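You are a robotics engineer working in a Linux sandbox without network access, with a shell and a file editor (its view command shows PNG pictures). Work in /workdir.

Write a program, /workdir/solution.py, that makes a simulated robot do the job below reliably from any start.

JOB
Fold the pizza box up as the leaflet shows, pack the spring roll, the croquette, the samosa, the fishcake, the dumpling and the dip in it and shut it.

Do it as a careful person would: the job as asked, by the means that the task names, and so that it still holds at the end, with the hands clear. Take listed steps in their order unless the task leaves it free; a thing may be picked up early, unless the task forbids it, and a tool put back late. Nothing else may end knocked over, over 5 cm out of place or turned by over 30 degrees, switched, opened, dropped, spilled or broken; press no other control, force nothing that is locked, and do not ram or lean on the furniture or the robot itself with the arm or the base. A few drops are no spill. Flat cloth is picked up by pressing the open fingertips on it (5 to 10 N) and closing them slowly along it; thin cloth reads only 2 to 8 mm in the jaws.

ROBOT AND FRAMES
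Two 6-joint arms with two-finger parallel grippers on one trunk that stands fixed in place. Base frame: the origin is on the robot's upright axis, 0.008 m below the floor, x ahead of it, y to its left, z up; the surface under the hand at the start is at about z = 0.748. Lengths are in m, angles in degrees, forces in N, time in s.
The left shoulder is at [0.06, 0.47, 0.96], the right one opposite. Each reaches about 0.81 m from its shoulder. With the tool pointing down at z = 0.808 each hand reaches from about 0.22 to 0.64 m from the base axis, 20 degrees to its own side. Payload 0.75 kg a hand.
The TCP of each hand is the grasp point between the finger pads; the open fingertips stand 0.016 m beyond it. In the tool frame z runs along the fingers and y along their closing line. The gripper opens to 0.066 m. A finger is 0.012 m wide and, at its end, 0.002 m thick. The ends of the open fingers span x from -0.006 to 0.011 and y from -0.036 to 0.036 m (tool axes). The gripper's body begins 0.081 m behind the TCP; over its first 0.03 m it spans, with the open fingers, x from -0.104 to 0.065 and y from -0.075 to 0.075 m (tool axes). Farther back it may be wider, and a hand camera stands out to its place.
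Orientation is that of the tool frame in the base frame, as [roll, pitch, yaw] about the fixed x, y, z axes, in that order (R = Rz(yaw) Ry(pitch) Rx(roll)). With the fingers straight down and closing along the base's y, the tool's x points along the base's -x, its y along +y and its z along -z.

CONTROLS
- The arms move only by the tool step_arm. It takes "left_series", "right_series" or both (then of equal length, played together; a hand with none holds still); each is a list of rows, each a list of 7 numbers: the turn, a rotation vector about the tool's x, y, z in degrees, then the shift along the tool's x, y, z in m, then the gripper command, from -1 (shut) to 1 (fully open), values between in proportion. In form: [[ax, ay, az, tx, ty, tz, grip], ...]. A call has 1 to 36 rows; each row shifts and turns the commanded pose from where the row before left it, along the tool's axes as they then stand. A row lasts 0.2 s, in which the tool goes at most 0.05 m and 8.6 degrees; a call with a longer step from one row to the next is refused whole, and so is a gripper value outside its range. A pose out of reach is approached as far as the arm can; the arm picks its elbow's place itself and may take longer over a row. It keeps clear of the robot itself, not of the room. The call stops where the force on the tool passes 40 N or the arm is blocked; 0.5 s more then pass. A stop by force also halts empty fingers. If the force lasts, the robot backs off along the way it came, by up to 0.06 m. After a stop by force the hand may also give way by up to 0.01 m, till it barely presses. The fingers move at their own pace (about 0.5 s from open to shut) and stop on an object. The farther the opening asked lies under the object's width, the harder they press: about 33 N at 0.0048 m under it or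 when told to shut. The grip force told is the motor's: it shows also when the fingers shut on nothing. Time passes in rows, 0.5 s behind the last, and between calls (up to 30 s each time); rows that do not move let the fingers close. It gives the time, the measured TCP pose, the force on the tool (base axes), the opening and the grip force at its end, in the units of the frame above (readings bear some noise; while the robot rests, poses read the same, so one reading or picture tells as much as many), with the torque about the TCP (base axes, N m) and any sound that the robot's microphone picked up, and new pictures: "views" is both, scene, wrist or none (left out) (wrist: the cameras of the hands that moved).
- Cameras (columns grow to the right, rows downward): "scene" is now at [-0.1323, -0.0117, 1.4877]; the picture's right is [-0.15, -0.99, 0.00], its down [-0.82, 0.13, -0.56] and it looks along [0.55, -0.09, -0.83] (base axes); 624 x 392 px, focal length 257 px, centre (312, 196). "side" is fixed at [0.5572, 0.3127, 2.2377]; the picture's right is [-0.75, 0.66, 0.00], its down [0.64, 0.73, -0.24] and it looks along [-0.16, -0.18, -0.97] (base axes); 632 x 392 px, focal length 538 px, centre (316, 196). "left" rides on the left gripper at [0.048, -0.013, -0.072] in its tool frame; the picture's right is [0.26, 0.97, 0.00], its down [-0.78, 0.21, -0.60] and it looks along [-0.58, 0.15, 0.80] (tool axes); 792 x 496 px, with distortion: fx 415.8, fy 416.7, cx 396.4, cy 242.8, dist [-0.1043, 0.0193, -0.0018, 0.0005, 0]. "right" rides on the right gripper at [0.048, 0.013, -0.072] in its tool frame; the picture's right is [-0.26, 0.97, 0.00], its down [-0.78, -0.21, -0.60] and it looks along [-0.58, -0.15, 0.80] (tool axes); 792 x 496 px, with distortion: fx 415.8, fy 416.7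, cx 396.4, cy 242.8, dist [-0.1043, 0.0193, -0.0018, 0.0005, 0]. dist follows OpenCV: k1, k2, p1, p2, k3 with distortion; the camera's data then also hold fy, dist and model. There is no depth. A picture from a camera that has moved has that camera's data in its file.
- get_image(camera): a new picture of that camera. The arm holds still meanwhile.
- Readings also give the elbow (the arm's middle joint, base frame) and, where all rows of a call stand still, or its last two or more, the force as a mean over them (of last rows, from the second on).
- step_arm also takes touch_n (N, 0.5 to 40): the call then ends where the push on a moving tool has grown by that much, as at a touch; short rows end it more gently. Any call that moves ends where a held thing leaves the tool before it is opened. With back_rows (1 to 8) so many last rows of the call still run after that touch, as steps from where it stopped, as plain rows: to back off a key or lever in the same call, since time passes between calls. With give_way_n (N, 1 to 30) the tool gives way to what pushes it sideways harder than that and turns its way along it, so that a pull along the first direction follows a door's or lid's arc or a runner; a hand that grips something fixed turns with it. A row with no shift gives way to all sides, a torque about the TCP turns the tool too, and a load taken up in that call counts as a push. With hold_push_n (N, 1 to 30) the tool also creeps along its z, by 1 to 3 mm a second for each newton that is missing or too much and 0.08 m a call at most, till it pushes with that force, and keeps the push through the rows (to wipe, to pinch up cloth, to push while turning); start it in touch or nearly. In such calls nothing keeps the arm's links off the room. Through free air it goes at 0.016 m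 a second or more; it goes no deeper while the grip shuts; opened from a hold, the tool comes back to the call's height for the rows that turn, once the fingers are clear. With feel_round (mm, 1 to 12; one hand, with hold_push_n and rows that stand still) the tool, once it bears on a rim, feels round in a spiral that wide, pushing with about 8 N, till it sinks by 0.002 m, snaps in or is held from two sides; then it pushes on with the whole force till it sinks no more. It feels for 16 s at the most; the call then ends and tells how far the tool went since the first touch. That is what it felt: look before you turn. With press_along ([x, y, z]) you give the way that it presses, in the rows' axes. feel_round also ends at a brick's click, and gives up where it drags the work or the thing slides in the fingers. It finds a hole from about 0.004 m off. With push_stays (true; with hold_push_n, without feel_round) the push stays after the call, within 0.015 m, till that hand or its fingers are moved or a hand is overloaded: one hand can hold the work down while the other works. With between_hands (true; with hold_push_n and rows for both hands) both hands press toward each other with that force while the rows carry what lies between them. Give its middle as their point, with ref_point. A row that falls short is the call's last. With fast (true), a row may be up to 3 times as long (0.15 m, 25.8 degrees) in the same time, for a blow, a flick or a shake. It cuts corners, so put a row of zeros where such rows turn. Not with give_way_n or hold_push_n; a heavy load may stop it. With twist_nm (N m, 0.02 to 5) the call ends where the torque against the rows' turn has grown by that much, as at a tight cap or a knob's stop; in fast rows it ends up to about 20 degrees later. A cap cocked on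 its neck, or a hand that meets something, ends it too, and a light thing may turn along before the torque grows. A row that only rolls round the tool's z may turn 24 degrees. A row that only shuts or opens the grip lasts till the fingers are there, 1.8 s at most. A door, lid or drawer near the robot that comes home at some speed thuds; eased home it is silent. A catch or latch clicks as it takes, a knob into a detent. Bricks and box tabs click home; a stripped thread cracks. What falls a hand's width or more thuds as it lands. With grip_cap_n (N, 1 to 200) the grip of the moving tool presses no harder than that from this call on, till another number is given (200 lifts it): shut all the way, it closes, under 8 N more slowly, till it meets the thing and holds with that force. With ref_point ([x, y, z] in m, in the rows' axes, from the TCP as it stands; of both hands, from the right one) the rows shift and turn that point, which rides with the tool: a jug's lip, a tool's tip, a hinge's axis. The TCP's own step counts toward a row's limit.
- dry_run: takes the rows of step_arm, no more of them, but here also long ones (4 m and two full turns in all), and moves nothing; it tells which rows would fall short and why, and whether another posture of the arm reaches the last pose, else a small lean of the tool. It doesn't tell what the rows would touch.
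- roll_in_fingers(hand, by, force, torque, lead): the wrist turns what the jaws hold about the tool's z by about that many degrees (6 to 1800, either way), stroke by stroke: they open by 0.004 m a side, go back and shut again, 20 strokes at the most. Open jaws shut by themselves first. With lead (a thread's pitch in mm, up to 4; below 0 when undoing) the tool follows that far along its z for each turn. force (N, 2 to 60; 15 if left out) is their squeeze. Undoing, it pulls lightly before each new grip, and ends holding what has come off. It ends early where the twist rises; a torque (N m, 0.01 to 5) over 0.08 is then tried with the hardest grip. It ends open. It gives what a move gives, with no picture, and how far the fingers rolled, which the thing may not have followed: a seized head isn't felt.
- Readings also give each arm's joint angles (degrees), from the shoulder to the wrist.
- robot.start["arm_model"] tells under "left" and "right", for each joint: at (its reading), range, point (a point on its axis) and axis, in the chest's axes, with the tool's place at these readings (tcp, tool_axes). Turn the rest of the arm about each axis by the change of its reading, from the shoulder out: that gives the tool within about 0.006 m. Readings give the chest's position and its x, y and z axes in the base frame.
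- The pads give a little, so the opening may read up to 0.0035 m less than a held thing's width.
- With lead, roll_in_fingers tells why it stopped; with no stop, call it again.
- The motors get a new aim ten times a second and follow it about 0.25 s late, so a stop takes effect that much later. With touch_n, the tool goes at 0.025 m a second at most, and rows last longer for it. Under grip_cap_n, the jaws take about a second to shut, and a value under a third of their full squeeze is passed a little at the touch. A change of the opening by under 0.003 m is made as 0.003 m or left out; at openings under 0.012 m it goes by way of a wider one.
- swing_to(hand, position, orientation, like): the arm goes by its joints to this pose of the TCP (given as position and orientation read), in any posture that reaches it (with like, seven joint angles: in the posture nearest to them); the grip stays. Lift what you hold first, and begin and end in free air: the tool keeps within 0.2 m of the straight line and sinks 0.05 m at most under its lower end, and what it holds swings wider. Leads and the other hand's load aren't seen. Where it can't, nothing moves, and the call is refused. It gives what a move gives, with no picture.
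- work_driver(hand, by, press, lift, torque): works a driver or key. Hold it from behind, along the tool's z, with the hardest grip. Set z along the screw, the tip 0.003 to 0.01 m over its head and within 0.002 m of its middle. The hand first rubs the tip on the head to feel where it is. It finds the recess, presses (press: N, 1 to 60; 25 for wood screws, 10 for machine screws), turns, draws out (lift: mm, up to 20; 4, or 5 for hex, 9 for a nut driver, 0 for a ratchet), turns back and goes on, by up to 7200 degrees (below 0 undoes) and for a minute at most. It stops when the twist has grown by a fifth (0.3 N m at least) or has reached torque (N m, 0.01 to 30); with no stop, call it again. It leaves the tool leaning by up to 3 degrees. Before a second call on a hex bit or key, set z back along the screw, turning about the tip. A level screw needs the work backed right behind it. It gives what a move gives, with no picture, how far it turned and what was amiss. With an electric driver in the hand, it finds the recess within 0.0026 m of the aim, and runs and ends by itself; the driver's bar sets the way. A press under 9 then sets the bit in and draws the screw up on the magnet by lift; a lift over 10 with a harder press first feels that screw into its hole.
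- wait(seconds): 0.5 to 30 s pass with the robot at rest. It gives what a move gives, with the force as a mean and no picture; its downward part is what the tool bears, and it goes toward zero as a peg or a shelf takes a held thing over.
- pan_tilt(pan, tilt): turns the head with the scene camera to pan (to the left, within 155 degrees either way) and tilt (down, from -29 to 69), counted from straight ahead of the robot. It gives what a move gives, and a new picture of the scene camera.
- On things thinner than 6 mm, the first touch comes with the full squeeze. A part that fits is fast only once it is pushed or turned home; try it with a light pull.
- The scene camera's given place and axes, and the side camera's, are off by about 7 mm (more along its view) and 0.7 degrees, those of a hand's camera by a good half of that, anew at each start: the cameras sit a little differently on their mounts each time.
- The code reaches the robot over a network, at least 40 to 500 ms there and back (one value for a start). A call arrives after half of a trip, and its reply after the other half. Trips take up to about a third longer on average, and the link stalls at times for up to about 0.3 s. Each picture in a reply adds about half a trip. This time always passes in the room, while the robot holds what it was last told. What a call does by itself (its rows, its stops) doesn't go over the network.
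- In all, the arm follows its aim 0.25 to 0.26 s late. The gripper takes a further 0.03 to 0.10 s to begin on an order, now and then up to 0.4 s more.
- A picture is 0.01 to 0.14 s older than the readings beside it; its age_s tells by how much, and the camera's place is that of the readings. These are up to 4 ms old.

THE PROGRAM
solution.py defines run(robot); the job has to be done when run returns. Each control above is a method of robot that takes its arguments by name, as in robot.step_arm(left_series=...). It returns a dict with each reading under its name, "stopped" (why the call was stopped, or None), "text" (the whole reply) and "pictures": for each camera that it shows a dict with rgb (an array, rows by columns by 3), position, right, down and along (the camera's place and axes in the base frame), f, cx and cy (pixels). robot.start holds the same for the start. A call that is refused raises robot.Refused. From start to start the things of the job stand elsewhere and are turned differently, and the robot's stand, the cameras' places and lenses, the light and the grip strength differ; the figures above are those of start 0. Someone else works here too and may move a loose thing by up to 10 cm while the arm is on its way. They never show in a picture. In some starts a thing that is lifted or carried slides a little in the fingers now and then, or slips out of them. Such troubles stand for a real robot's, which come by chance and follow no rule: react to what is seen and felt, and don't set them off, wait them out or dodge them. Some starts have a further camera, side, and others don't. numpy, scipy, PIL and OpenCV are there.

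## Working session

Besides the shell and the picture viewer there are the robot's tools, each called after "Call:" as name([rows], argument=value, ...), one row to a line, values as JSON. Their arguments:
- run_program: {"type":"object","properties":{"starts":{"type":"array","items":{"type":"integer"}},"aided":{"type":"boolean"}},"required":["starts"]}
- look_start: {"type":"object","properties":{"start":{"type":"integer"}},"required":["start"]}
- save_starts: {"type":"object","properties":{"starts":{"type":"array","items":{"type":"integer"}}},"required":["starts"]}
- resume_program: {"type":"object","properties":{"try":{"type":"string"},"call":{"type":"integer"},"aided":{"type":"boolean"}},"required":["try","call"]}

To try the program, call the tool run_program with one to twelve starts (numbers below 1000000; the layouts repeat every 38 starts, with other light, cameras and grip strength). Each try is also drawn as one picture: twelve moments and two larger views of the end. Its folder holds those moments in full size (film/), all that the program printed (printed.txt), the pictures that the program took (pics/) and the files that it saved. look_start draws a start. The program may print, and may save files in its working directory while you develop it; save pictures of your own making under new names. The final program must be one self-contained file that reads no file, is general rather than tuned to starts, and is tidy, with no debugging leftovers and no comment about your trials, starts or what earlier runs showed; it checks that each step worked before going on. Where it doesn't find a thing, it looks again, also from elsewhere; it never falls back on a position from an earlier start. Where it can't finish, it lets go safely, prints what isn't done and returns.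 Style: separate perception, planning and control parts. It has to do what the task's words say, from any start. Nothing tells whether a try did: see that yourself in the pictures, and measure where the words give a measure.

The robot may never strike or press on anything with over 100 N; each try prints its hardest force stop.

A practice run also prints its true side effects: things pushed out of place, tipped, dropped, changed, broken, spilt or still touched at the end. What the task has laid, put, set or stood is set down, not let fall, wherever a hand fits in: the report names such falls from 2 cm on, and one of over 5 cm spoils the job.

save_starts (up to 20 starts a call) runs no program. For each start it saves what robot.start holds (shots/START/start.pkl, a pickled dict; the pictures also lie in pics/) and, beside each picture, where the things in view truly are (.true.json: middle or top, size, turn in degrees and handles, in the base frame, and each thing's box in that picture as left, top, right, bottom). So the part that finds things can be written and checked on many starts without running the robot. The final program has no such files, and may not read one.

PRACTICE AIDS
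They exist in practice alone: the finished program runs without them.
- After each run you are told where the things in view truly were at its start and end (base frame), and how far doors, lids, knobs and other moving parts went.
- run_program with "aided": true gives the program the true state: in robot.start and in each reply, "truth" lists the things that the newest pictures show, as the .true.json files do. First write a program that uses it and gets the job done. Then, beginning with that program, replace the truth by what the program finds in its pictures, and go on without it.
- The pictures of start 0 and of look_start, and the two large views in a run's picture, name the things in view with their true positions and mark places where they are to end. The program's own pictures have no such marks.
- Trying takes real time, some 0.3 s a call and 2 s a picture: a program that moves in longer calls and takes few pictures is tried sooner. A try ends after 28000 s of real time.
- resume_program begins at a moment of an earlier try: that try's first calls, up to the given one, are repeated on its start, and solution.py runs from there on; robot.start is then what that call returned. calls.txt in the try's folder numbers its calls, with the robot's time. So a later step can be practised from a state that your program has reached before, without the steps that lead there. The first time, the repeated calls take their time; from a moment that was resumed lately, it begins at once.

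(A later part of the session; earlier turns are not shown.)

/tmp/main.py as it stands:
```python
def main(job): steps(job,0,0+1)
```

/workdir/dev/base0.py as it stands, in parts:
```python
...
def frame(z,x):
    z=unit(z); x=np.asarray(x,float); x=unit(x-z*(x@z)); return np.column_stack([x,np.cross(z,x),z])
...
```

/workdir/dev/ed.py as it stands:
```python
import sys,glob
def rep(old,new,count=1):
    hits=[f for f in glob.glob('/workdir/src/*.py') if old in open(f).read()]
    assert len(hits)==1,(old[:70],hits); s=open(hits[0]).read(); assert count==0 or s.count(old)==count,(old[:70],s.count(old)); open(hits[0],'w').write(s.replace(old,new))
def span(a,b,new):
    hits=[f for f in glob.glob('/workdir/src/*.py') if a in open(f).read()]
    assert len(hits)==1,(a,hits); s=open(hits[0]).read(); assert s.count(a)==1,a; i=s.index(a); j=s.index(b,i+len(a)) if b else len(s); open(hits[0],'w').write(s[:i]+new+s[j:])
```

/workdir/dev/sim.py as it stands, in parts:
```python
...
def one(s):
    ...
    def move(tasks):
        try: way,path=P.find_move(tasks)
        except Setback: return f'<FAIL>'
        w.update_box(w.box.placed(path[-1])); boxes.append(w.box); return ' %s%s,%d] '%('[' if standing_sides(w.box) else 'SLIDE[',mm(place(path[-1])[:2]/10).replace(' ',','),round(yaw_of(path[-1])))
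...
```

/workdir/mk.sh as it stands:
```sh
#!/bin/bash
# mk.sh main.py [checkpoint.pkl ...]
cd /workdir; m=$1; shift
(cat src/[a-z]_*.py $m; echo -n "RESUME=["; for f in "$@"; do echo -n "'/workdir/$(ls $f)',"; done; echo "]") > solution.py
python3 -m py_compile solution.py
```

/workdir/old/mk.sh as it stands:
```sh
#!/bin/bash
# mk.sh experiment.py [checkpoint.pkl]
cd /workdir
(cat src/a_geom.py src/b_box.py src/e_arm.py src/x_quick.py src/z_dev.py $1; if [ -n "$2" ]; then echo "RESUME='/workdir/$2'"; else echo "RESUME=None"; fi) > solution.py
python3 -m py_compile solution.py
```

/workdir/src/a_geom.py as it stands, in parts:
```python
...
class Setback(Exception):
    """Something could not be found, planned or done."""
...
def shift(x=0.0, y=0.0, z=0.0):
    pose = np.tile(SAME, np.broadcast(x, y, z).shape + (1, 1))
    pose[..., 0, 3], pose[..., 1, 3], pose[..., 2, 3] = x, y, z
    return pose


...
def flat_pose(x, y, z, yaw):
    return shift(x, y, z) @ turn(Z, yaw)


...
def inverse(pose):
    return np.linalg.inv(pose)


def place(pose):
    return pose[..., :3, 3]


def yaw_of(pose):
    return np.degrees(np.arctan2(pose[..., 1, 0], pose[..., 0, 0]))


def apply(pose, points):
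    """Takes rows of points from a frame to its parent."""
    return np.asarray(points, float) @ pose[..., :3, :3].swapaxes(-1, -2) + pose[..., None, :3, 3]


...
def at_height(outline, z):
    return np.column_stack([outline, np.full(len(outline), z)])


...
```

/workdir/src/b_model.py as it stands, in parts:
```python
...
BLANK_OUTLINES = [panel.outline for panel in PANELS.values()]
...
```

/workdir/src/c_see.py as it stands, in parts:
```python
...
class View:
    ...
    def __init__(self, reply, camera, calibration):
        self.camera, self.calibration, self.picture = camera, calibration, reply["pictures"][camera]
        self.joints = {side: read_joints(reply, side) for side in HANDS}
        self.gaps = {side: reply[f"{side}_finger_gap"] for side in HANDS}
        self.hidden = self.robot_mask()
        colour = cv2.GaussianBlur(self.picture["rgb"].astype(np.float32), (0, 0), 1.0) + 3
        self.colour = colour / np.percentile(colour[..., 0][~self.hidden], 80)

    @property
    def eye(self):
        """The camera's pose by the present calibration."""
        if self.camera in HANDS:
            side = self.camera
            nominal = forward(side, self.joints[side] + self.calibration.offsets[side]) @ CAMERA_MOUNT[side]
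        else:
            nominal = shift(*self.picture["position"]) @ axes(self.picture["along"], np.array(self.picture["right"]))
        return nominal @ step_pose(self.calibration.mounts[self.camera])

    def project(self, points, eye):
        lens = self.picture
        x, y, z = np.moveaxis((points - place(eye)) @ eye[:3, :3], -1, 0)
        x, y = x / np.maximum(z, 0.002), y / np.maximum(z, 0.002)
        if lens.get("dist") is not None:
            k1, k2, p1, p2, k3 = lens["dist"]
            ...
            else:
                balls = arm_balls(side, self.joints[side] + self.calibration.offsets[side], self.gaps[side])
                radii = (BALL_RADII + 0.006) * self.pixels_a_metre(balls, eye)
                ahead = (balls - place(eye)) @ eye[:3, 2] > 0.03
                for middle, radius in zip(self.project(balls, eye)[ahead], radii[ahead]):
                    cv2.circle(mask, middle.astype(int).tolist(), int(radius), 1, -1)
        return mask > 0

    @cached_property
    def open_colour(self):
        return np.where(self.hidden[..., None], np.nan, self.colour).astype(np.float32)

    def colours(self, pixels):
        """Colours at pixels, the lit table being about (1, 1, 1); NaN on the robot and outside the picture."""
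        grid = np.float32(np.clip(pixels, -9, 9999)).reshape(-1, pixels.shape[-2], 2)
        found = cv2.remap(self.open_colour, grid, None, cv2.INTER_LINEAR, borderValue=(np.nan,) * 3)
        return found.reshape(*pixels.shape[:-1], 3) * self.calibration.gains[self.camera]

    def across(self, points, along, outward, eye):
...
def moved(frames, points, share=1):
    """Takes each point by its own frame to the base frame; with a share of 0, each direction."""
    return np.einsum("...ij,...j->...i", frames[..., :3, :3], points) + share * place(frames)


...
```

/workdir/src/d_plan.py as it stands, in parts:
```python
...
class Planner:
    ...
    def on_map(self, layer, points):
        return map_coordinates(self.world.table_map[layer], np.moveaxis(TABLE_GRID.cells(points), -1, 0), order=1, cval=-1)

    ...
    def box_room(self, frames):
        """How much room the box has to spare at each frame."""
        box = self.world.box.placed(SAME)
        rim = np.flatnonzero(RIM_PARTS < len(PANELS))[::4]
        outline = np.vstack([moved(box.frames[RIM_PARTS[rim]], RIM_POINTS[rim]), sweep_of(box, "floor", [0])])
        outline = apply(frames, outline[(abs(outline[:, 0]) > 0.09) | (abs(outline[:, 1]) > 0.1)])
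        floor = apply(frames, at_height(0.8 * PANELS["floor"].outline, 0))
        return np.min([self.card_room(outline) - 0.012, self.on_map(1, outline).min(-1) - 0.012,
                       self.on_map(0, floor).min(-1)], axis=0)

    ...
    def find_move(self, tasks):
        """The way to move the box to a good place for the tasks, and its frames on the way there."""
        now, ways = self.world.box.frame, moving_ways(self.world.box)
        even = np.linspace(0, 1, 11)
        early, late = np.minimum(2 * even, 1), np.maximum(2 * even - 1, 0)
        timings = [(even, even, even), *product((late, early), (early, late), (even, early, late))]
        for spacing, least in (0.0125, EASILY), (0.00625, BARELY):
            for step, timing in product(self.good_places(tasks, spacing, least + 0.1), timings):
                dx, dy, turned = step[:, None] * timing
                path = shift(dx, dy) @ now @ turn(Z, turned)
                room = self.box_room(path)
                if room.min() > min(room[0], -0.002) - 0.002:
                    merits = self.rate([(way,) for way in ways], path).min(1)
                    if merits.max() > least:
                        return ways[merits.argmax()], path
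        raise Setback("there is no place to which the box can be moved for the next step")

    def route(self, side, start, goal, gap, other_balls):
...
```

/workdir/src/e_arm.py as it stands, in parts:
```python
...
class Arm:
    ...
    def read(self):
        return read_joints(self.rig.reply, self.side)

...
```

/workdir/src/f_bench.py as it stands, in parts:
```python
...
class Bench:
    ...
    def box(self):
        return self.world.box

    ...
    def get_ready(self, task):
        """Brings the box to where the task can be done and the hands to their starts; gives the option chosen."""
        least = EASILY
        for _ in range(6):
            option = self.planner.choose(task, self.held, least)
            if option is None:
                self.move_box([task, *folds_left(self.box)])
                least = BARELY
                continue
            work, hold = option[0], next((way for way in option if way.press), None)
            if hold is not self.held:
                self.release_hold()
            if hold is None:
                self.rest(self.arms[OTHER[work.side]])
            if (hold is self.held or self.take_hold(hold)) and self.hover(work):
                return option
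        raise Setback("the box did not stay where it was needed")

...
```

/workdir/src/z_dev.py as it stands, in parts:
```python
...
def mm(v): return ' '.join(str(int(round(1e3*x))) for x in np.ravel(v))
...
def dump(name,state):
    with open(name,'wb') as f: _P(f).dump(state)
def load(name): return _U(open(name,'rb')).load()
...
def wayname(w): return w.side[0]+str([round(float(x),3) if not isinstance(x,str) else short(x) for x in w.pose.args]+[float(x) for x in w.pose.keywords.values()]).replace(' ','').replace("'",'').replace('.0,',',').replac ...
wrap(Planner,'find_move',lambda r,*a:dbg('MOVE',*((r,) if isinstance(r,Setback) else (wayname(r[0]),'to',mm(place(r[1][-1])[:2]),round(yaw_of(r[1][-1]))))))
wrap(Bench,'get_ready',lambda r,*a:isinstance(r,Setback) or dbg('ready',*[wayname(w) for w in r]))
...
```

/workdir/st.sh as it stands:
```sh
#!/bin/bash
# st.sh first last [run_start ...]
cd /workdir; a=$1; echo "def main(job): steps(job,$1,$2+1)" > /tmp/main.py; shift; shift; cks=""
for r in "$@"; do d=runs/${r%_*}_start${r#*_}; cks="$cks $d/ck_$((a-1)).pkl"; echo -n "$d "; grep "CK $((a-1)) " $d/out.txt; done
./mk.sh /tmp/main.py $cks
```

View /tmp/m.png

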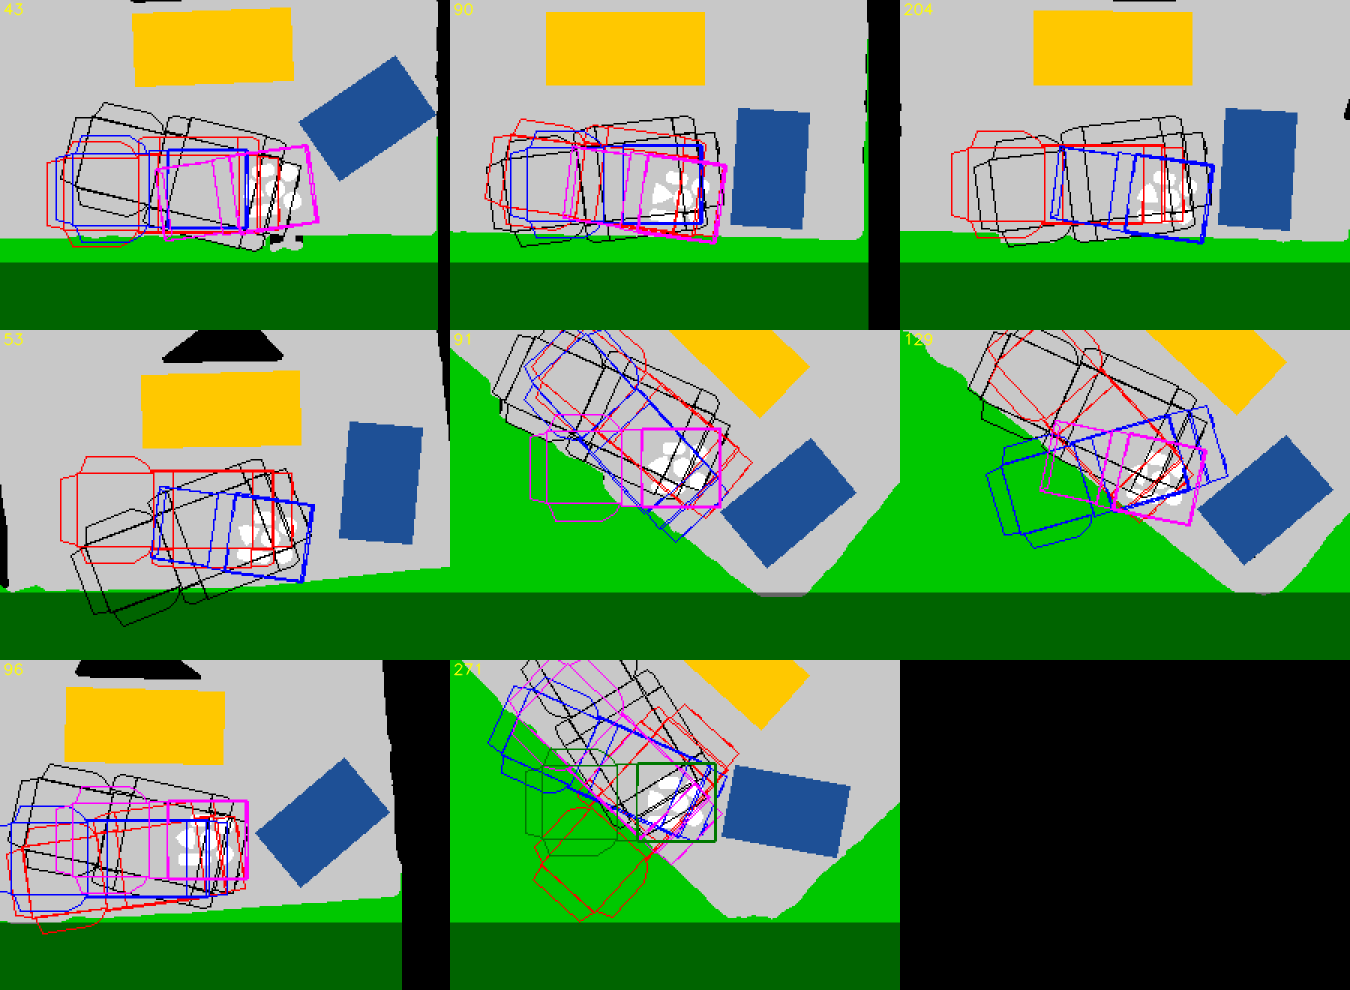

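```bash
cd /workdir; cat seg.sh; for x in "35 296 322" "76 300 324" "76 355 378" "78 262 313"; do set -- $x; echo "== $1"; W=170 ./seg.sh 090_$1 $2 $3; done; python3 - <<'E'
import pickle,numpy as np
np.set_printoptions(precision=3,suppress=True,linewidth=200)
for s,c in ((35,320),(76,322),(76,377),(78,312)):
    L=pickle.load(open(f'runs/090_start{s}/log.pkl','rb'))
    print(s,L[c][2]['left_position'],L[c][2]['left_joint angles'],[ (i,len(L[i][1].get('left_series',[])),L[i][2]['left_wrist_force']) for i in range(c-5,c+1)])
E
```

```text
#!/bin/bash
# seg.sh 080_2 from to [grep -v]
d=/workdir/runs/${1%_*}_start${1#*_}
awk -v a=$2 -v b=$3 '{n=substr($1,2)+0} n>=a&&n<=b' $d/out.txt | grep -v "${4:-^$}" | sed 's/  */ /g; s/\[ /[/g; s/stopped in row//; s/the force on the tool passed its limit at//; s/(the readings are.*//; s/; the commanded pose.*//' | sed -E "s, (ns|fs|nfe|ffe)(88|89|90)\b,,g" | cut -c1-${W:-200}
== 35
[299] [-2 g61.0 f12 F18][5 g60.4 f13 F24][13 g57.0 f12 F22][21 g50.2 f6 F19][29 g38.8 f0 F12][38 g27.7 f0 F11]
[300] snap 416 237 746 y0 t0 ns4 nfe21 fs84 F-4,2,11 g27.7
[308] look 16 box 414 241 y1.9 err -5 2 -3 -0.1 t0 ns=4/4
[308] ready l[ns,0.1,9,-1]
[320] STOPPED  2 (left hand):  40 N 
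[320] EXC [('fold_sides', 2129), ('pry_up', 2111), ('pry_once', 2091), ('lean_to', 2070), ('move', 1738), ('follow', 1703)] Setback('the left arm was  2 (left hand):  40 
== 76
[301] STOPPED  6 (left hand): the held thing left the tool
[303] [-2 g60.9 f12 F19][5 g60.3 f11 F23][13 g59.1 f12 F20][21 g52.2 f7 F18][29 g45.6 f12 F14][38 g36.3 f0 F3]
[304] snap 393 316 746 y10 t0 ns7 nfe20 fs84 F-4,2,3 g36.3
[312] look 17 box 400 319 y11.3 err 6 2 1 0.3 t0 ns=3/7
[312] ready l[ns,0.1,9,-1]
[322] STOPPED  5 (left hand):  40 N 
[322] EXC [('fold_sides', 2129), ('pry_up', 2111), ('pry_once', 2091), ('lean_to', 2070), ('move', 1738), ('follow', 1703)] Setback('the left arm was  5 (left hand):  40 
== 76
[355] [-2 g60.6 f13 F20][5 g59.7 f12 F19][13 g55.2 f11 F20][21 g47.4 f6 F14][29 g43.8 f12 F11][38 g43.5 f12 F14]
[356] snap 402 320 746 y12 t0 ns53 nfe22 fs84 ffe1 F-5,0,15 g43.5
[364] look 20 box 410 324 y11.9 err 6 3 1 -0.1 t0 ns=26/28
[369] look 21 box 409 325 y11.9 err 5 4 1 -0.1 t0
[369] ready l[ns,0.04,0,1]
[377] STOPPED  6 (left hand):  40 N 
[377] EXC [('fold_sides', 2129), ('pry_up', 2111), ('pry_once', 2091), ('lean_to', 2070), ('move', 1738), ('follow', 1703)] Setback('the left arm was  6 (left hand):  40 
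== 78
[265] look 14 box 386 277 y-8.2 err -1 1 -2 -0.2 t0 ffe=18/20
[270] look 15 box 385 278 y-8.1 err -2 2 -2 -0.1 t0
[270] ready l[fs,-0.1,-9,-1]
[282] EXC [('fold_sides', 2129), ('pry_up', 2111), ('pry_once', 2091), ('lean_to', 2070), ('move', 1737)] Setback("a pose is out of the left arm's reach")
[295] look 16 box 387 284 y-10.9 err 1 3 -2 0.1 t0 fs=9/10
[300] look 17 box 384 282 y-10.9 err -2 1 -2 0.1 t0
[300] ready l[fs,-0.07,0,1]
[312] STOPPED  2 (left hand):  40 N 
[312] EXC [('fold_sides', 2129), ('pry_up', 2111), ('pry_once', 2091), ('lean_to', 2070), ('move', 1738), ('follow', 1703)] Setback('the left arm was  2 (left hand):  40 
35 [0.3048, 0.1184, 0.7787] [45.5, 39.1, 0.0, 91.3, 23.4, 64.4, -45.7] [(315, 3, [-0.1, -3.6, 15.9]), (316, 3, [-3.2, -0.2, 17.4]), (317, 6, [-7.7, 3.8, 23.8]), (318, 6, [-8.2, 3.8, 22.3]), (319, 6, [-5.8, 1.5, 18.2]), (320, 6, [2.1, -2.4, -0.2])]
76 [0.3041, 0.188, 0.7777] [39.3, 31.8, 0.0, 105.9, 22.0, 57.6, -44.1] [(317, 3, [-2.4, -1.5, 20.1]), (318, 3, [-0.9, -3.2, 18.0]), (319, 3, [-5.0, 0.2, 19.8]), (320, 6, [-7.1, 3.5, 22.8]), (321, 6, [-7.0, 0.9, 22.1]), (322, 6, [-1.7, 2.0, 6.5])]
76 [0.3031, 0.2637, 0.7738] [32.1, 24.5, 0.0, 119.8, 17.8, 48.3, 121.9] [(372, 3, [-0.5, 0.1, 3.9]), (373, 3, [-2.6, 1.5, 12.3]), (374, 3, [-4.9, -0.1, 23.0]), (375, 3, [-5.3, 1.3, 21.8]), (376, 6, [-6.8, 2.0, 22.0]), (377, 6, [1.6, 0.1, -0.1])]
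78 [0.4848, 0.19, 0.7611] [36.8, 37.8, 0.0, 97.6, -20.0, 26.5, -44.4] [(307, 3, [-7.7, 5.1, 25.3]), (308, 3, [8.7, -4.3, 17.5]), (309, 6, [9.1, -4.5, 17.5]), (310, 6, [9.9, -4.4, 17.8]), (311, 6, [5.8, -1.7, 15.2]), (312, 6, [-0.3, 0.3, 0.2])]
```

```bash
cd /workdir; W=150 ./seg.sh 090_36 769 832 snap; for x in "33 860 915" "77 956 1061" "78 841 942"; do set -- $x; echo "== $1"; W=130 ./seg.sh 090_$1 $2 $3 "look\|lag"; done
```

```text
[769] look 48 box 397 215 y0.8 err 2 -1 -2 -0.2 t0 bw=16 l=21 lf=70/76
[769] CK 6 t=1596 real=1952
[774] look 49 box 397 210 y1.1 err 2 -6 -2 0.1 t0 !lf=70/76
[774] ready l[0,0] r[ns,0.05,45,1]
[809] look 50 box 398 217 y0.7 err 2 2 -2 -0.3 t0 bw=33 l=10
[812] MOVE l[fs,0,0,1] to 350 62 0
[818] look 51 box 396 217 y2.0 err 3 -1 -2 0.0 t0 !bw=29/36
[832] look 52 box 350 64 y0.3 err 2 1 -2 -0.7 t0 !bw=26/35
[832] CK 7 t=1731 real=2132
[832] stage spring roll right tilt 29 merit 0.32 287 -357 742 -> 297 98 735
== 33
[860] CK 9 t=1547 real=1916
[860] stage samosa right tilt 0 merit 0.40 344 -292 742 -> 280 44 735
[863] foods 5 sam92:-6,-7
[872] samosa 346 -282 755 y1 t0 in hand -9 3 -8 g48.2 f2.5
[883] foods 6 sam64:-2,-5
[887] stage samosa left tilt 0 merit 0.37 274 46 735 -> 336 131 735
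[892] foods 7 sam85:-3,-8
[902] samosa 272 53 748 y22 t0 in hand -8 3 -11 g48.2 f3.2
[911] foods 8 sam85:-8,-6
[915] CK 10 t=1627 real=1986
[915] stage fishcake right tilt 15 merit 0.28 445 -236 742 -> 323 73 735
== 77
[956] CK 10 t=1734 real=2083
[956] stage fishcake right tilt 0 merit 0.49 463 -136 753 -> 384 -7 753
[961] foods 7 fis92:3,-5
[966] blocked settle 4 3
[973] fishcake 460 -133 762 y-154 t0 in hand 3 4 -7 g45.5 f3.3
[982] foods 8 fis89:4,-4
[986] stage fishcake left tilt 0 merit 0.31 383 -7 753 -> 331 185 746
[990] foods 9 fis93:4,-3
[996] fishcake 380 -2 762 y-159 t0 in hand 4 1 -7 g44.7 f4.3
[1005] foods 10 fis73:5,-4
[1009] CK 11 t=1817 real=2142
[1009] stage dumpling right tilt 15 merit 0.45 544 -112 753 -> 384 -7 753
[1013] foods 11 dum85:3,-5
[1023] dumpling 544 -106 765 y-161 t0 in hand 4 5 -6 g34.5 f5.2
[1033] foods 12 dum84:2,-4
[1037] stage dumpling left tilt 0 merit 0.47 383 -7 753 -> 363 139 746
[1041] foods 13 dum88:2,-3
[1047] dumpling 379 -4 765 y-168 t0 in hand 2 -3 -9 g34.5 f5.3
[1057] foods 14 dum73:3,-2
[1061] CK 12 t=1898 real=2202
[1061] stage dip right tilt 25 merit 0.16 539 -193 753 -> 289 148 746
== 78
[841] CK 8 t=1479 real=1856
[841] stage croquette right tilt 15 merit 0.44 398 -197 740 -> 356 65 733
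[845] foods 3 cro77:1,3
[851] croquette 400 -198 755 y-102 t0 in hand 2 0 -10 g27.4 f4.8
[860] foods 4 cro64:-2,8
[864] stage croquette left tilt 0 merit 0.47 353 71 733 -> 438 139 733
[868] foods 5 cro69:0,-1
[878] croquette 356 61 748 y-82 t0 in hand 2 1 -9 g27.6 f4.5
[887] foods 6 cro77:0,0
[891] CK 9 t=1552 real=1914
[891] stage samosa right tilt 15 merit 0.26 418 -114 740 -> 356 65 733
[895] foods 7 sam86:-3,0
[903] samosa 422 -116 752 y-87 t0 in hand -1 0 -9 g48.1 f4.0
[913] foods 8 sam57:-5,-2
[917] stage samosa left tilt 0 merit 0.37 355 65 733 -> 385 168 733
[921] foods 9 sam80:-6,-1
[929] samosa 355 64 745 y-82 t0 in hand 2 0 -8 g48.3 f3.2
[938] foods 10 sam80:-1,-3
[942] CK 10 t=1625 real=1976
[942] stage fishcake right tilt 33 merit 0.15 478 -212 740 -> 391 107 733
```

```bash
cd /workdir; cat src/d_zfood.py
```

```text
# ===========================================================================
# Planning: taking the foods to the box
# ===========================================================================

CARRY_HEIGHT = 0.07  # of a food's underside over the table
FOOD_HOVER = shift(0.022, 0, -0.075)  # from a grip to where the hand's camera sees the whole food
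Stage = namedtuple("Stage", "merit side grip goal")  # the hand's pose in the food's frame, and the food's next frame


def width_of(name):
    return np.ptp(FOODS[name].outline[:, 1])


def grips_on(name):
    """Hand poses in a food's frame, and the merit of each: the more upright the better."""
    step, height = FOODS[name].grip_step, np.clip(FOODS[name].height / 2, 0.01, 0.012)
    turns = product(range(0, 360, step), (0, -15, 15, -25, 25, -33, 33), (0, -15, 15, -28, 28) if step == 180 else [0])
    yaw, pitch, roll = np.transpose([angles for angles in turns if np.hypot(*angles[1:]) < 34])
    poses = flat_pose(0, 0, height, yaw) @ turn(Y, pitch) @ turn(X, roll) @ DOWN @ shift(z=0.0065 - abs(roll) / 20000)
    return poses, 1 - (pitch / 55) ** 2 - (roll / 40) ** 2


def carry_path(world, start, goal):
    """A food's frames on its level way from over the start to over the goal."""
    start, goal = [shift(z=world.table_height + CARRY_HEIGHT - frame[2, 3]) @ frame for frame in (start, goal)]
    return np.array([start, *between(start, goal, 0.02, 6)])


class FoodPlanner:
    """Finds the hand, the grip and the place for one food's next move."""

    def __init__(self, planner, name):
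        self.planner, self.world, self.name = planner, planner.world, name
        self.grips, self.grip_merits = grips_on(name)
        self.others = [FOOD_SOLIDS[other].at(frame) for other, frame in self.world.foods.items() if other != name]
        self.things = [(LEAFLET.at(self.world.leaflet), 0.015)]
        self.things += [(solid, -0.005) for solid in self.others + self.world.box.solids[1:]]

    def ease(self, side, poses):
        poses = np.stack([poses, poses @ FOOD_HOVER, shift(z=CARRY_HEIGHT) @ poses])
        ease = np.zeros(poses.shape[1:-2])
        able = joint_margin(joints_for(side, poses)).min(0) > 0
        if able.any():
            ease[able] = self.planner.ease(side, poses[:, able], width_of(self.name) + 0.008, self.things).min(0)
        return np.where(ease > 0.2, np.minimum(ease, 0.7), 0)

    def can_carry(self, side, grip, start, goal):
        q = joints_for(side, carry_path(self.world, start, goal) @ grip) - self.planner.calibration.offsets[side]
        return joint_margin(q).min() > 0 and abs(np.diff(q, axis=0)).max() < 40

    def free(self, frames):
        """Those of the frames at which the food touches no other."""
        rim = apply(frames, np.vstack([rim_of(FOODS[self.name].outline, 0.004)[0], np.zeros(3)]))
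        return frames[np.min([solid.distance(rim).min(-1) for solid in self.others + ROBOT_BODY], axis=0) > 0.003]

    def best_stage(self, start, goals):
        stages = []
        for side in HANDS:
            merits = self.ease(side, start @ self.grips) * self.grip_merits
            grips = self.grips[merits > 0]
            merits = self.ease(side, goals[:, None] @ grips) * merits[merits > 0]
            merits *= 1 - abs(yaw_of(inverse(start) @ goals))[:, None] / 900
            stages += [Stage(merits[i, j], side, grips[j], goals[i]) for i, j in np.argwhere(merits > 0)]
        stages.sort(key=lambda stage: -stage.merit)
        return next((stage for stage in stages if self.can_carry(stage.side, stage.grip, start, stage.goal)), None)

    def slots(self):
        """The food's frames at its place in the box or, if that is taken, at the nearest free one."""
        slot = np.array(FOODS[self.name].slot)
        yaws = (90, 270) if FOODS[self.name].period == 180 else range(0, 360, 30)
        for spot in [slot, *sorted(product(np.linspace(-0.05, 0.05, 11), repeat=2), key=lambda s: np.linalg.norm(s - slot))]:
            frames = self.free(self.world.box.frame @ flat_pose(*spot, CARD / 2, yaws))
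            if len(frames):
                return frames
        raise Setback(f"there is no room for the {self.name} in the box")

    def is_home(self):
        return np.linalg.norm(place(self.world.foods[self.name]) - place(self.slots()[0])) < 0.02

    def halfway_places(self):
        """Places on the board or in the box where one hand can leave the food for the other, the likeliest first."""
        spots = [self.world.board @ shift(x, y, BOARD_HEIGHT)
                 for x, y in product(np.linspace(-0.06, 0.06, 5), np.linspace(-0.12, 0.12, 9))]
        spots += [self.world.box.frame @ shift(x, y, CARD / 2) for x, y in product((-0.04, 0), (-0.04, -0.01))]
        spots.sort(key=lambda spot: max(np.linalg.norm(place(spot) - SHOULDER[side]) for side in HANDS))
        places = [self.free(spot @ turn(Z, range(0, 360, 30))) for spot in spots]
        return [frames for frames in places if len(frames)][:12]

    def next_stage(self):
        """The move to the food's slot or, if no hand can make that, to a place from which one can."""
        start, slots = self.world.foods[self.name], self.slots()
        stage = self.best_stage(start, slots)
        for frames in [] if stage else self.halfway_places():
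            onward = [self.best_stage(frame, slots) is not None for frame in frames]
            stage = self.best_stage(start, frames[onward])
            if stage:
                break
        if stage is None:
            raise Setback(f"no hand can take the {self.name} to the box")
        return stage
```

```bash
cd /workdir; cat > dev/end.py <<'E'
import pickle,glob,sys
for d in sorted(glob.glob(f'/workdir/runs/{sys.argv[1]}_start*')):
    L=pickle.load(open(d+'/log.pkl','rb')); T={}
    for i,(n,k,r) in enumerate(L):
        for t in r.get('truth',[]) if r.get('pictures') else []: T[t['name'].replace('pizza box ','')]=(len(L)-1-i,t)
    print(d[-11:],*['%s %.0f%s'%(''.join(w[0] for w in n.split()),T[n][1]['now'],'' if T[n][0]<6 else '(%d ago)'%T[n][0]) for n in ('back wall','lid','lid flap','left lid wing','right lid wing') if n in T])
E
python3 dev/end.py 090; python3 - <<'E'
exec(open('dev/ed.py').read())
rep('''    @cached_property
    def solids(self):
        return [panel''','''    @property
    def centre_of_mass(self):
        middles = [apply(frame, at_height(outline, 0)).mean(0) for frame, outline in zip(self.frames, BLANK_OUTLINES)]
        return np.average(middles, axis=0, weights=[ConvexHull(outline).volume for outline in BLANK_OUTLINES])

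    @cached_property
    def solids(self):
        return [panel''')
rep('''        """How much room the box has to spare at each frame."""''','''        """How much room the box has to spare at each frame, both to other things and on the table."""''')
rep('''                       self.on_map(0, floor).min(-1)], axis=0)''','''                       self.on_map(0, floor).min(-1), self.on_map(0, moved(frames, box.centre_of_mass)) - 0.05], axis=0)''')
E
rm -f /tmp/m.png; time OMP_NUM_THREADS=1 python3 dev/sim.py $(seq 0 37) 43 90 204 53 77 | cut -c1-130
```

```text
090_start28 bw 88 l 92(11 ago) lf 88(6 ago) llw 93(40 ago) rlw 92(37 ago)
090_start29 bw 88 l 84(18 ago) lf 88(6 ago) llw 94(37 ago) rlw 92(40 ago)
090_start32 bw 88 l 84(18 ago) lf 89(7 ago) llw 93(37 ago) rlw 92(37 ago)
090_start33 bw 89 l 93 lf 87(6 ago) llw 93 rlw 92(40 ago)
090_start35 bw 88 l 93 lf 86(6 ago) llw 93 rlw 93(38 ago)
090_start36 bw 89 l 86(17 ago) lf 87(6 ago) llw 93(36 ago) rlw 93(36 ago)
090_start76 bw 88 l 93 lf 86(7 ago) llw 93(7 ago) rlw 93(25 ago)
090_start77 bw 88 l 93 lf 87 llw 91 rlw 92
090_start78 bw 88 l 93 lf 87(6 ago) llw 93 rlw 93(40 ago)
090_start79 bw 88 l 86(18 ago) lf 88(6 ago) llw 93(40 ago) rlw 92(40 ago)
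090_start80 bw 89 l 85(18 ago) lf 87(6 ago) llw 93(40 ago) rlw 92(40 ago)
090_start81 bw -3(103 ago) l -3(103 ago) lf 0(103 ago) llw 0(103 ago) rlw 0(103 ago)
0: fFo [39,19,4] nNo [35,17,0] eeeeRL2w2w1f2 [34,7,0] {r15r21r33r15r15r0}C 9s
1: fFo [37,42,-20] nNo [35,22,8] ee [35,24,0] eeRL2w2w2f2 [33,9,-8] {r25r25r0~l0r15r15r0}C 15s
2: nNo [39,29,-8] fFoeeee [41,24,-8] RLwwf [38,6,-8] {r15r25r0~l0r15r15r0}C 7s
3: nNofFoe [39,21,0] eeeRLwwf [36,6,0] {r25r29r33r15r15r0}C 6s
4: fFon2N1oe [34,2,-16] eeeRLwwf{r15r15r15r0r0r0}C 2s
5: fFo [43,29,0] nNo [39,27,-8] eeeeR [39,22,0] Lwwf [34,14,0] {l15r15~l0r15~l0r25r25r15}C 8s
6: fFonNo [39,26,-8] eeeeR [39,22,0] Lwwf [36,12,0] {r33r0>l15r0>l15l25r25r15}C 10s
7: fFo [41,36,-24] nNoeee [40,25,-8] eRLwwf [33,19,-8] {r15>l0r0>l0r0>l0r0>l0l15l15}C 7s
8: nNo [38,20,8] fFoeeeeRLw [38,20,0] wf [35,6,-8] {r15r21r33r15r0r15}C 8s
9: fFo [39,20,-8] nN2oeeeeRLwwf [33,7,-8] {r15r21r33r15r0r0}C 3s
10: fF SLIDE[29,25,2] o [40,29,8] nNo [38,29,-8] eeeeR [39,22,0] Lwwf [36,14,8] {l0l28l33r33r0>l0r15}C 6s
11: nNo [39,27,-8] fFoeeeeR [40,21,-8] Lwwf [35,6,-8] {r15r25r33r15r0r0}C 7s
12: nNo [35,26,0] fFoeeeeRL2w2w2f2 [36,15,8] {l25r0>l15l25r0>l15l33r15}C 5s
13: nNo [36,24,16] fFo [39,26,-8] eeeeR2 [39,22,0] Lwwf [36,14,8] {r33r0>l0r0>l0l25r0>l0r15}C 9s
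14: fFo [43,24,-8] nNoeeee [40,27,-8] R [40,22,0] Lwwf [34,16,0] {l15l33l15r33l25r15}C 9s
15: nN SLIDE[48,21,-25] o [50,16,48] fFo [50,22,-48] eee [49,22,-16] e [50,19,-40] R2 [49,16,0] Lwwf [44,9,-16] {l21l31l33r25r15r1
16: fFo [41,35,-32] nNoeee [38,20,0] eRLwwf [34,7,0] {r15r21r33r15r15r0}C 7s
17: f1Fo [43,19,0] nNoe [38,20,0] eeeRLwwf [34,7,0] {r15r21r33r15r15r0}C 6s
18: nNo [35,25,0] fFoeeeeRL2w2w2f2 [33,7,-16] {r15r15r33r15r0r0}C 4s
19: fFo [41,22,-8] nNoeeeeRLwwf [33,7,-8] {r28~l0r21r33r15r0r0}C 6s
20:  SLIDE[30,29,-13] fFo [43,32,0] nNo [40,27,-8] eeee [38,29,-8] R [39,22,0] Lwwf [35,19,-8] {l0l28l25r0>l0r0>l0r25}C 13s
21: f SLIDE[36,11,-10] Fo [43,19,0] nNoe [36,19,0] eeeRLwwf [34,7,0] {r29r21r33r15r15r0}C 7s
22: nNo [39,29,-8] fFoeeeeR [41,22,-8] Lwwf [36,7,0] {r15r29r33r15r15r0}C 9s
23: nNo [39,29,-8] fFoeeeeR [40,22,0] Lwwf [39,6,-8] {r25r33r0~l0r15r15r15}C 9s
24: nNo [38,20,8] fFoeeeeRLw [38,20,0] wf [34,7,0] {r21~l0r21r33r15r15r0}C 11s
25:  SLIDE[30,25,-7] fFo [41,35,-24] nNoeee [36,21,0] eRLwwf [33,9,-16] {r25r25r0~l0r15r0r0}C 6s
26: nNo [38,29,-8] fFoeeeeR [39,22,-8] Lwwf [34,7,-8] {r15r21r33r15r0r0}C 8s
27: fFo [38,34,16] nN1o [36,25,0] eeeeRL1w1w1f1 [33,9,-8] {r15r25r0~l0r15r15r0}C 6s
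28: nNo [38,26,-8] fFoeeeeR [41,22,-8] Lwwf [36,6,-8] {r15r21r33r15r15r0}C 10s
29: nNo [38,29,-8] fFoeeeeR [39,24,0] Lwwf [36,6,0] {r28~l0r21r25r15r15r0}C 13s
30: fFo [41,14,8] nNoe [38,20,0] eeeRLwwf [34,7,0] {r15r21r33r15r15r25}C 10s
31: nNo [36,26,0] fFoeeeeR [39,22,0] Lwwf [43,2,0] {r15r29r25r15r15r0}C 12s
32: fFon2Noe [39,22,0] eeeRLwwf [35,6,0] {r15r21r33r15r15r15}C 6s
33: fFo [44,25,-8] nNoeeeeR [44,20,-8] Lwwf [33,7,-8] {r15r21r33r15r0r0}C 10s
34: fFo [41,24,0] nNoeeeeRLwwf [34,7,0] {r15r21r33r15r15r0}C 5s
35: fFo [41,22,-8] nNoeeeeRLwwf [33,7,-8] {r15r21r33r15r0r0}C 6s
36: nNo [38,20,8] fFoeeeeRLw [39,20,0] wf [36,6,0] {r15r29r33r15r15r0}C 9s
37: fF1o [44,32,-8] nNo [38,29,-8] eeeeR [39,22,0] Lwwf [38,15,0] {r21>l0l21r0>l0l15l25l15}C 8s
43: nNo [36,26,0] fFoeeeeR [38,24,0] Lwwf [38,6,8] {r15r29r25r15r15r15}C 8s
90: nNo [38,29,-8] fFoe2eeeR [39,22,0] Lwwf [35,17,-8] {l0l21l15r0>l0l25r25}C 6s
204: fFonNoe2 [39,25,0] eeeRLwwf [35,7,-8] {r15r25l25r15r15r0}C 6s
53: fFo [40,22,0] nNoeeeeRLwwf [33,7,-8] {r15r25r33r15r0r0}C 4s
77:  SLIDE[29,29,15] fFo [37,30,12] n0<FAIL>N-1o [36,30,0] e0ee2e [35,30,0] R [39,21,8] Lwwf [34,19,-8] {l0l21l33r0>l0r15>l0r25}C 
real	3m11.575s
user	5m39.684s
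sys	0m20.813s
```

```bash
cd /workdir; grep -E "MOVE|ready|survey" runs/090_start77/out.txt | cut -c1-70 | head -24; rm -f /tmp/m.png; OMP_NUM_THREADS=1 python3 dev/sim.py 77 96 15
```

```text
[66] survey box 322 284 y15.4 err 4 -4 1 -0.6 t0 leaf 517 362 0 off [-
[66] MOVE l[0.04,0] to 288 287 15
[88] ready l[fbe,0,0,1] l[fs,0.1,9,1]
[115] ready l[fs,0.1,9,1]
[142] ready l[fs,0,0,1]
[164] ready l[fs,0,0,1]
[185] ready l[fs,0,0,1]
[213] ready l[fs,0,0,1]
[229] MOVE l[fs,0.05,30,1] to 369 300 12
[250] ready l[nfe,0,0,-1] l[ns,0.1,9,-1]
[281] ready l[ns,0.1,9,-1]
[304] ready l[ns,0.1,9,-1]
[327] ready l[ns,0.1,9,-1]
[349] MOVE l[fs,0.05,30,1] to 369 312 12
[372] ready l[ns,0.1,9,-1]
[401] ready l[ns,0.05,0,1]
[417] MOVE l[ns,0,0,1] to 362 325 0
[456] ready l[nfe,-0.005,-90,-1,0.04] r[-0.07,270,-0.19,45]
[490] ready l[ffe,0.005,90,-1,0.04] r[-0.07,0,-0.19,45]
[508] MOVE l[ns,0.05,0,-1] to 375 300 8
[548] ready l[nbe,0.005,90,1,0.04] r[-0.07,90,-0.125,50]
[572] ready l[fbe,-0.005,-90,1,0.04] r[-0.07,90,-0.125,50]
[589] MOVE l[ns,0,0,1] to 350 300 0
[626] ready r[-0.068,0] l[ns,-0.04,0,1] l[0.068,0] l[0,90]
77:  SLIDE[29,29,15] fFo [37,30,12] n0<FAIL>N-1o [36,30,0] e0ee2e [35,30,0] R [39,21,8] Lwwf [34,19,-8] {l0l21l33r0>l0r15>l0r25}C 22s
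96: n2N1o [34,36,8] fFo [35,40,0] e0e1e1e1<FAIL>R-46 [40,24,0] Lwwf<FAIL>{l0l15l15r0>l0r15>l0r0>l0}<FAIL>C-63 31s
15: nN SLIDE[48,21,-25] o [50,16,48] fFo [50,22,-48] eee [49,22,-16] e [50,19,-40] R2 [49,16,0] Lwwf [44,9,-16] {l21l31l33r25r15r15}C 11s
```

View /tmp/m.png

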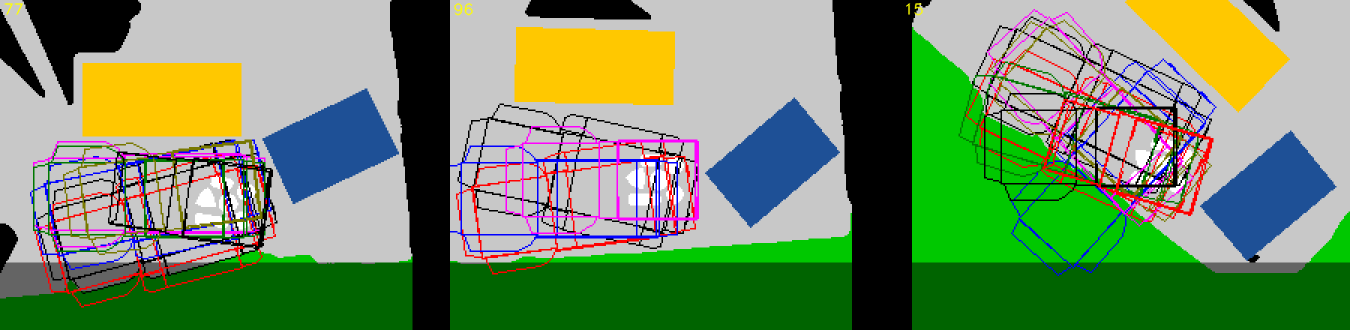

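```bash
cd /workdir; python3 - <<'E'
exec(open('/workdir/dev/lib.py').read())
W=pickle.load(open('dev/worlds.pkl','rb'))
def variant(new,old,bx,by,box=None):
    f,b,l,m,foods=W[old]; D=b@shift(bx,by)@inverse(b); print(new,mm(place(D@b)-place(b)))
    W[new]=(f if box is None else flat_pose(*box[:2],f[2,3],box[2]),D@b,l,m,{k:D@v for k,v in foods.items()})
for s in 96,91,129,271: print(s,yaw_of(W[s][1]))
variant(1096,96,0,-0.04); variant(1091,91,0,-0.04,(0.55,0.26,-25)); variant(1129,129,0,-0.04,(0.54,0.21,-25)); variant(1271,271,0,0.04)
variant(2091,91,0,-0.2,(0.52,0.22,-25)); variant(2129,129,0,-0.2,(0.52,0.16,-25)); variant(2271,271,-0.1,0.15)
pickle.dump(W,open('dev/worlds.pkl','wb'))
E
rm -f /tmp/m.png; OMP_NUM_THREADS=1 python3 dev/sim.py 1096 1091 1129 1271 2091 2129 2271
```

```text
96 40.22857352445476
91 39.696233576613075
129 39.998413671827166
271 169.5512664703389
1096 26 -31 0
1091 26 -31 0
1129 26 -31 0
1271 -7 -39 0
2091 128 -154 0
2129 129 -153 0
2271 71 -166 0
1096: n2N1o [36,31,-8] fFoe2eee [34,29,-16] R [38,24,0] Lwwf [33,20,-8] {l0l28l25r0>l0r15>l0r25}C 8s
1091: nN<FAIL>o-8 [49,14,48] fFo<FAIL>e-10<FAIL>e-10<FAIL>e-10<FAIL>e-10<FAIL>R-57 [51,17,0] Lwwf<FAIL>{l15l28l33r0>l15r0>l15r0>l15}<FAIL>C-68 49s
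1129: <FAIL>f-69<FAIL>F-73<FAIL>o-8<FAIL>n-7N<FAIL>o-8e<FAIL>e-10e [53,15,16] e<FAIL>R-51L2w2w2f2 [49,9,-8] {r25~l0r25~l15r25~l0r25~l0r25~l15r15}C 44s
1271: n2N<FAIL>o-4 [54,21,48] fFo [56,25,-40] e2 [54,25,-48] ee [54,25,-4] e2<FAIL>R-34 [49,17,0] Lwwf<FAIL>{l21l29r15>l15r15>l15r15>l15r15>l15}<FAIL>C-62 27s
2091: nN SLIDE[46,24,-25] o [53,24,48] fFo [46,22,-32] eeee [50,19,-40] R [51,15,0] Lwwf [39,4,0] {r15r21r25r15r15r0}C 8s
2129: <FAIL>f-68 SLIDE[39,0,-25] Fo [46,0,-40] nNoeee [48,7,8] e<FAIL>R-35Lwwf [43,2,-8] {r15r21r33r15r15r0}C 11s
2271: n2N<FAIL>o-4 [51,17,48] fFo [49,20,-48] eee [34,1,-16] eRLwwf{r15r15r15r0r0r0}C 21s
```

```bash
cd /workdir; python3 - <<'E'
exec(open('dev/ed.py').read())
rep('''        """The way to move the box to a good place for the tasks, and its frames on the way there."""''',
'''        """The way to move the box to a good place for the tasks, and its frames on the way; it stays if there is none."""''')
rep('''        raise Setback("there is no place to which the box can be moved for the next step")
''','''        return None, now[None]
''')
rep('''        raise Setback("the box did not stay where it was needed")''','''        raise Setback("the box could not be brought to a place where the hands can work on it")''')
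rep("(wayname(r[0]),'to'","(r[0] and wayname(r[0]),'to'")
E
sed -i "s/        except Setback: return f'<FAIL>'/        except Setback: way=None\n        if way is None: return '<FAIL>'/" dev/sim.py; ./st.sh 0 14; cp -r src old/src_095
```

```text
(no output)
```

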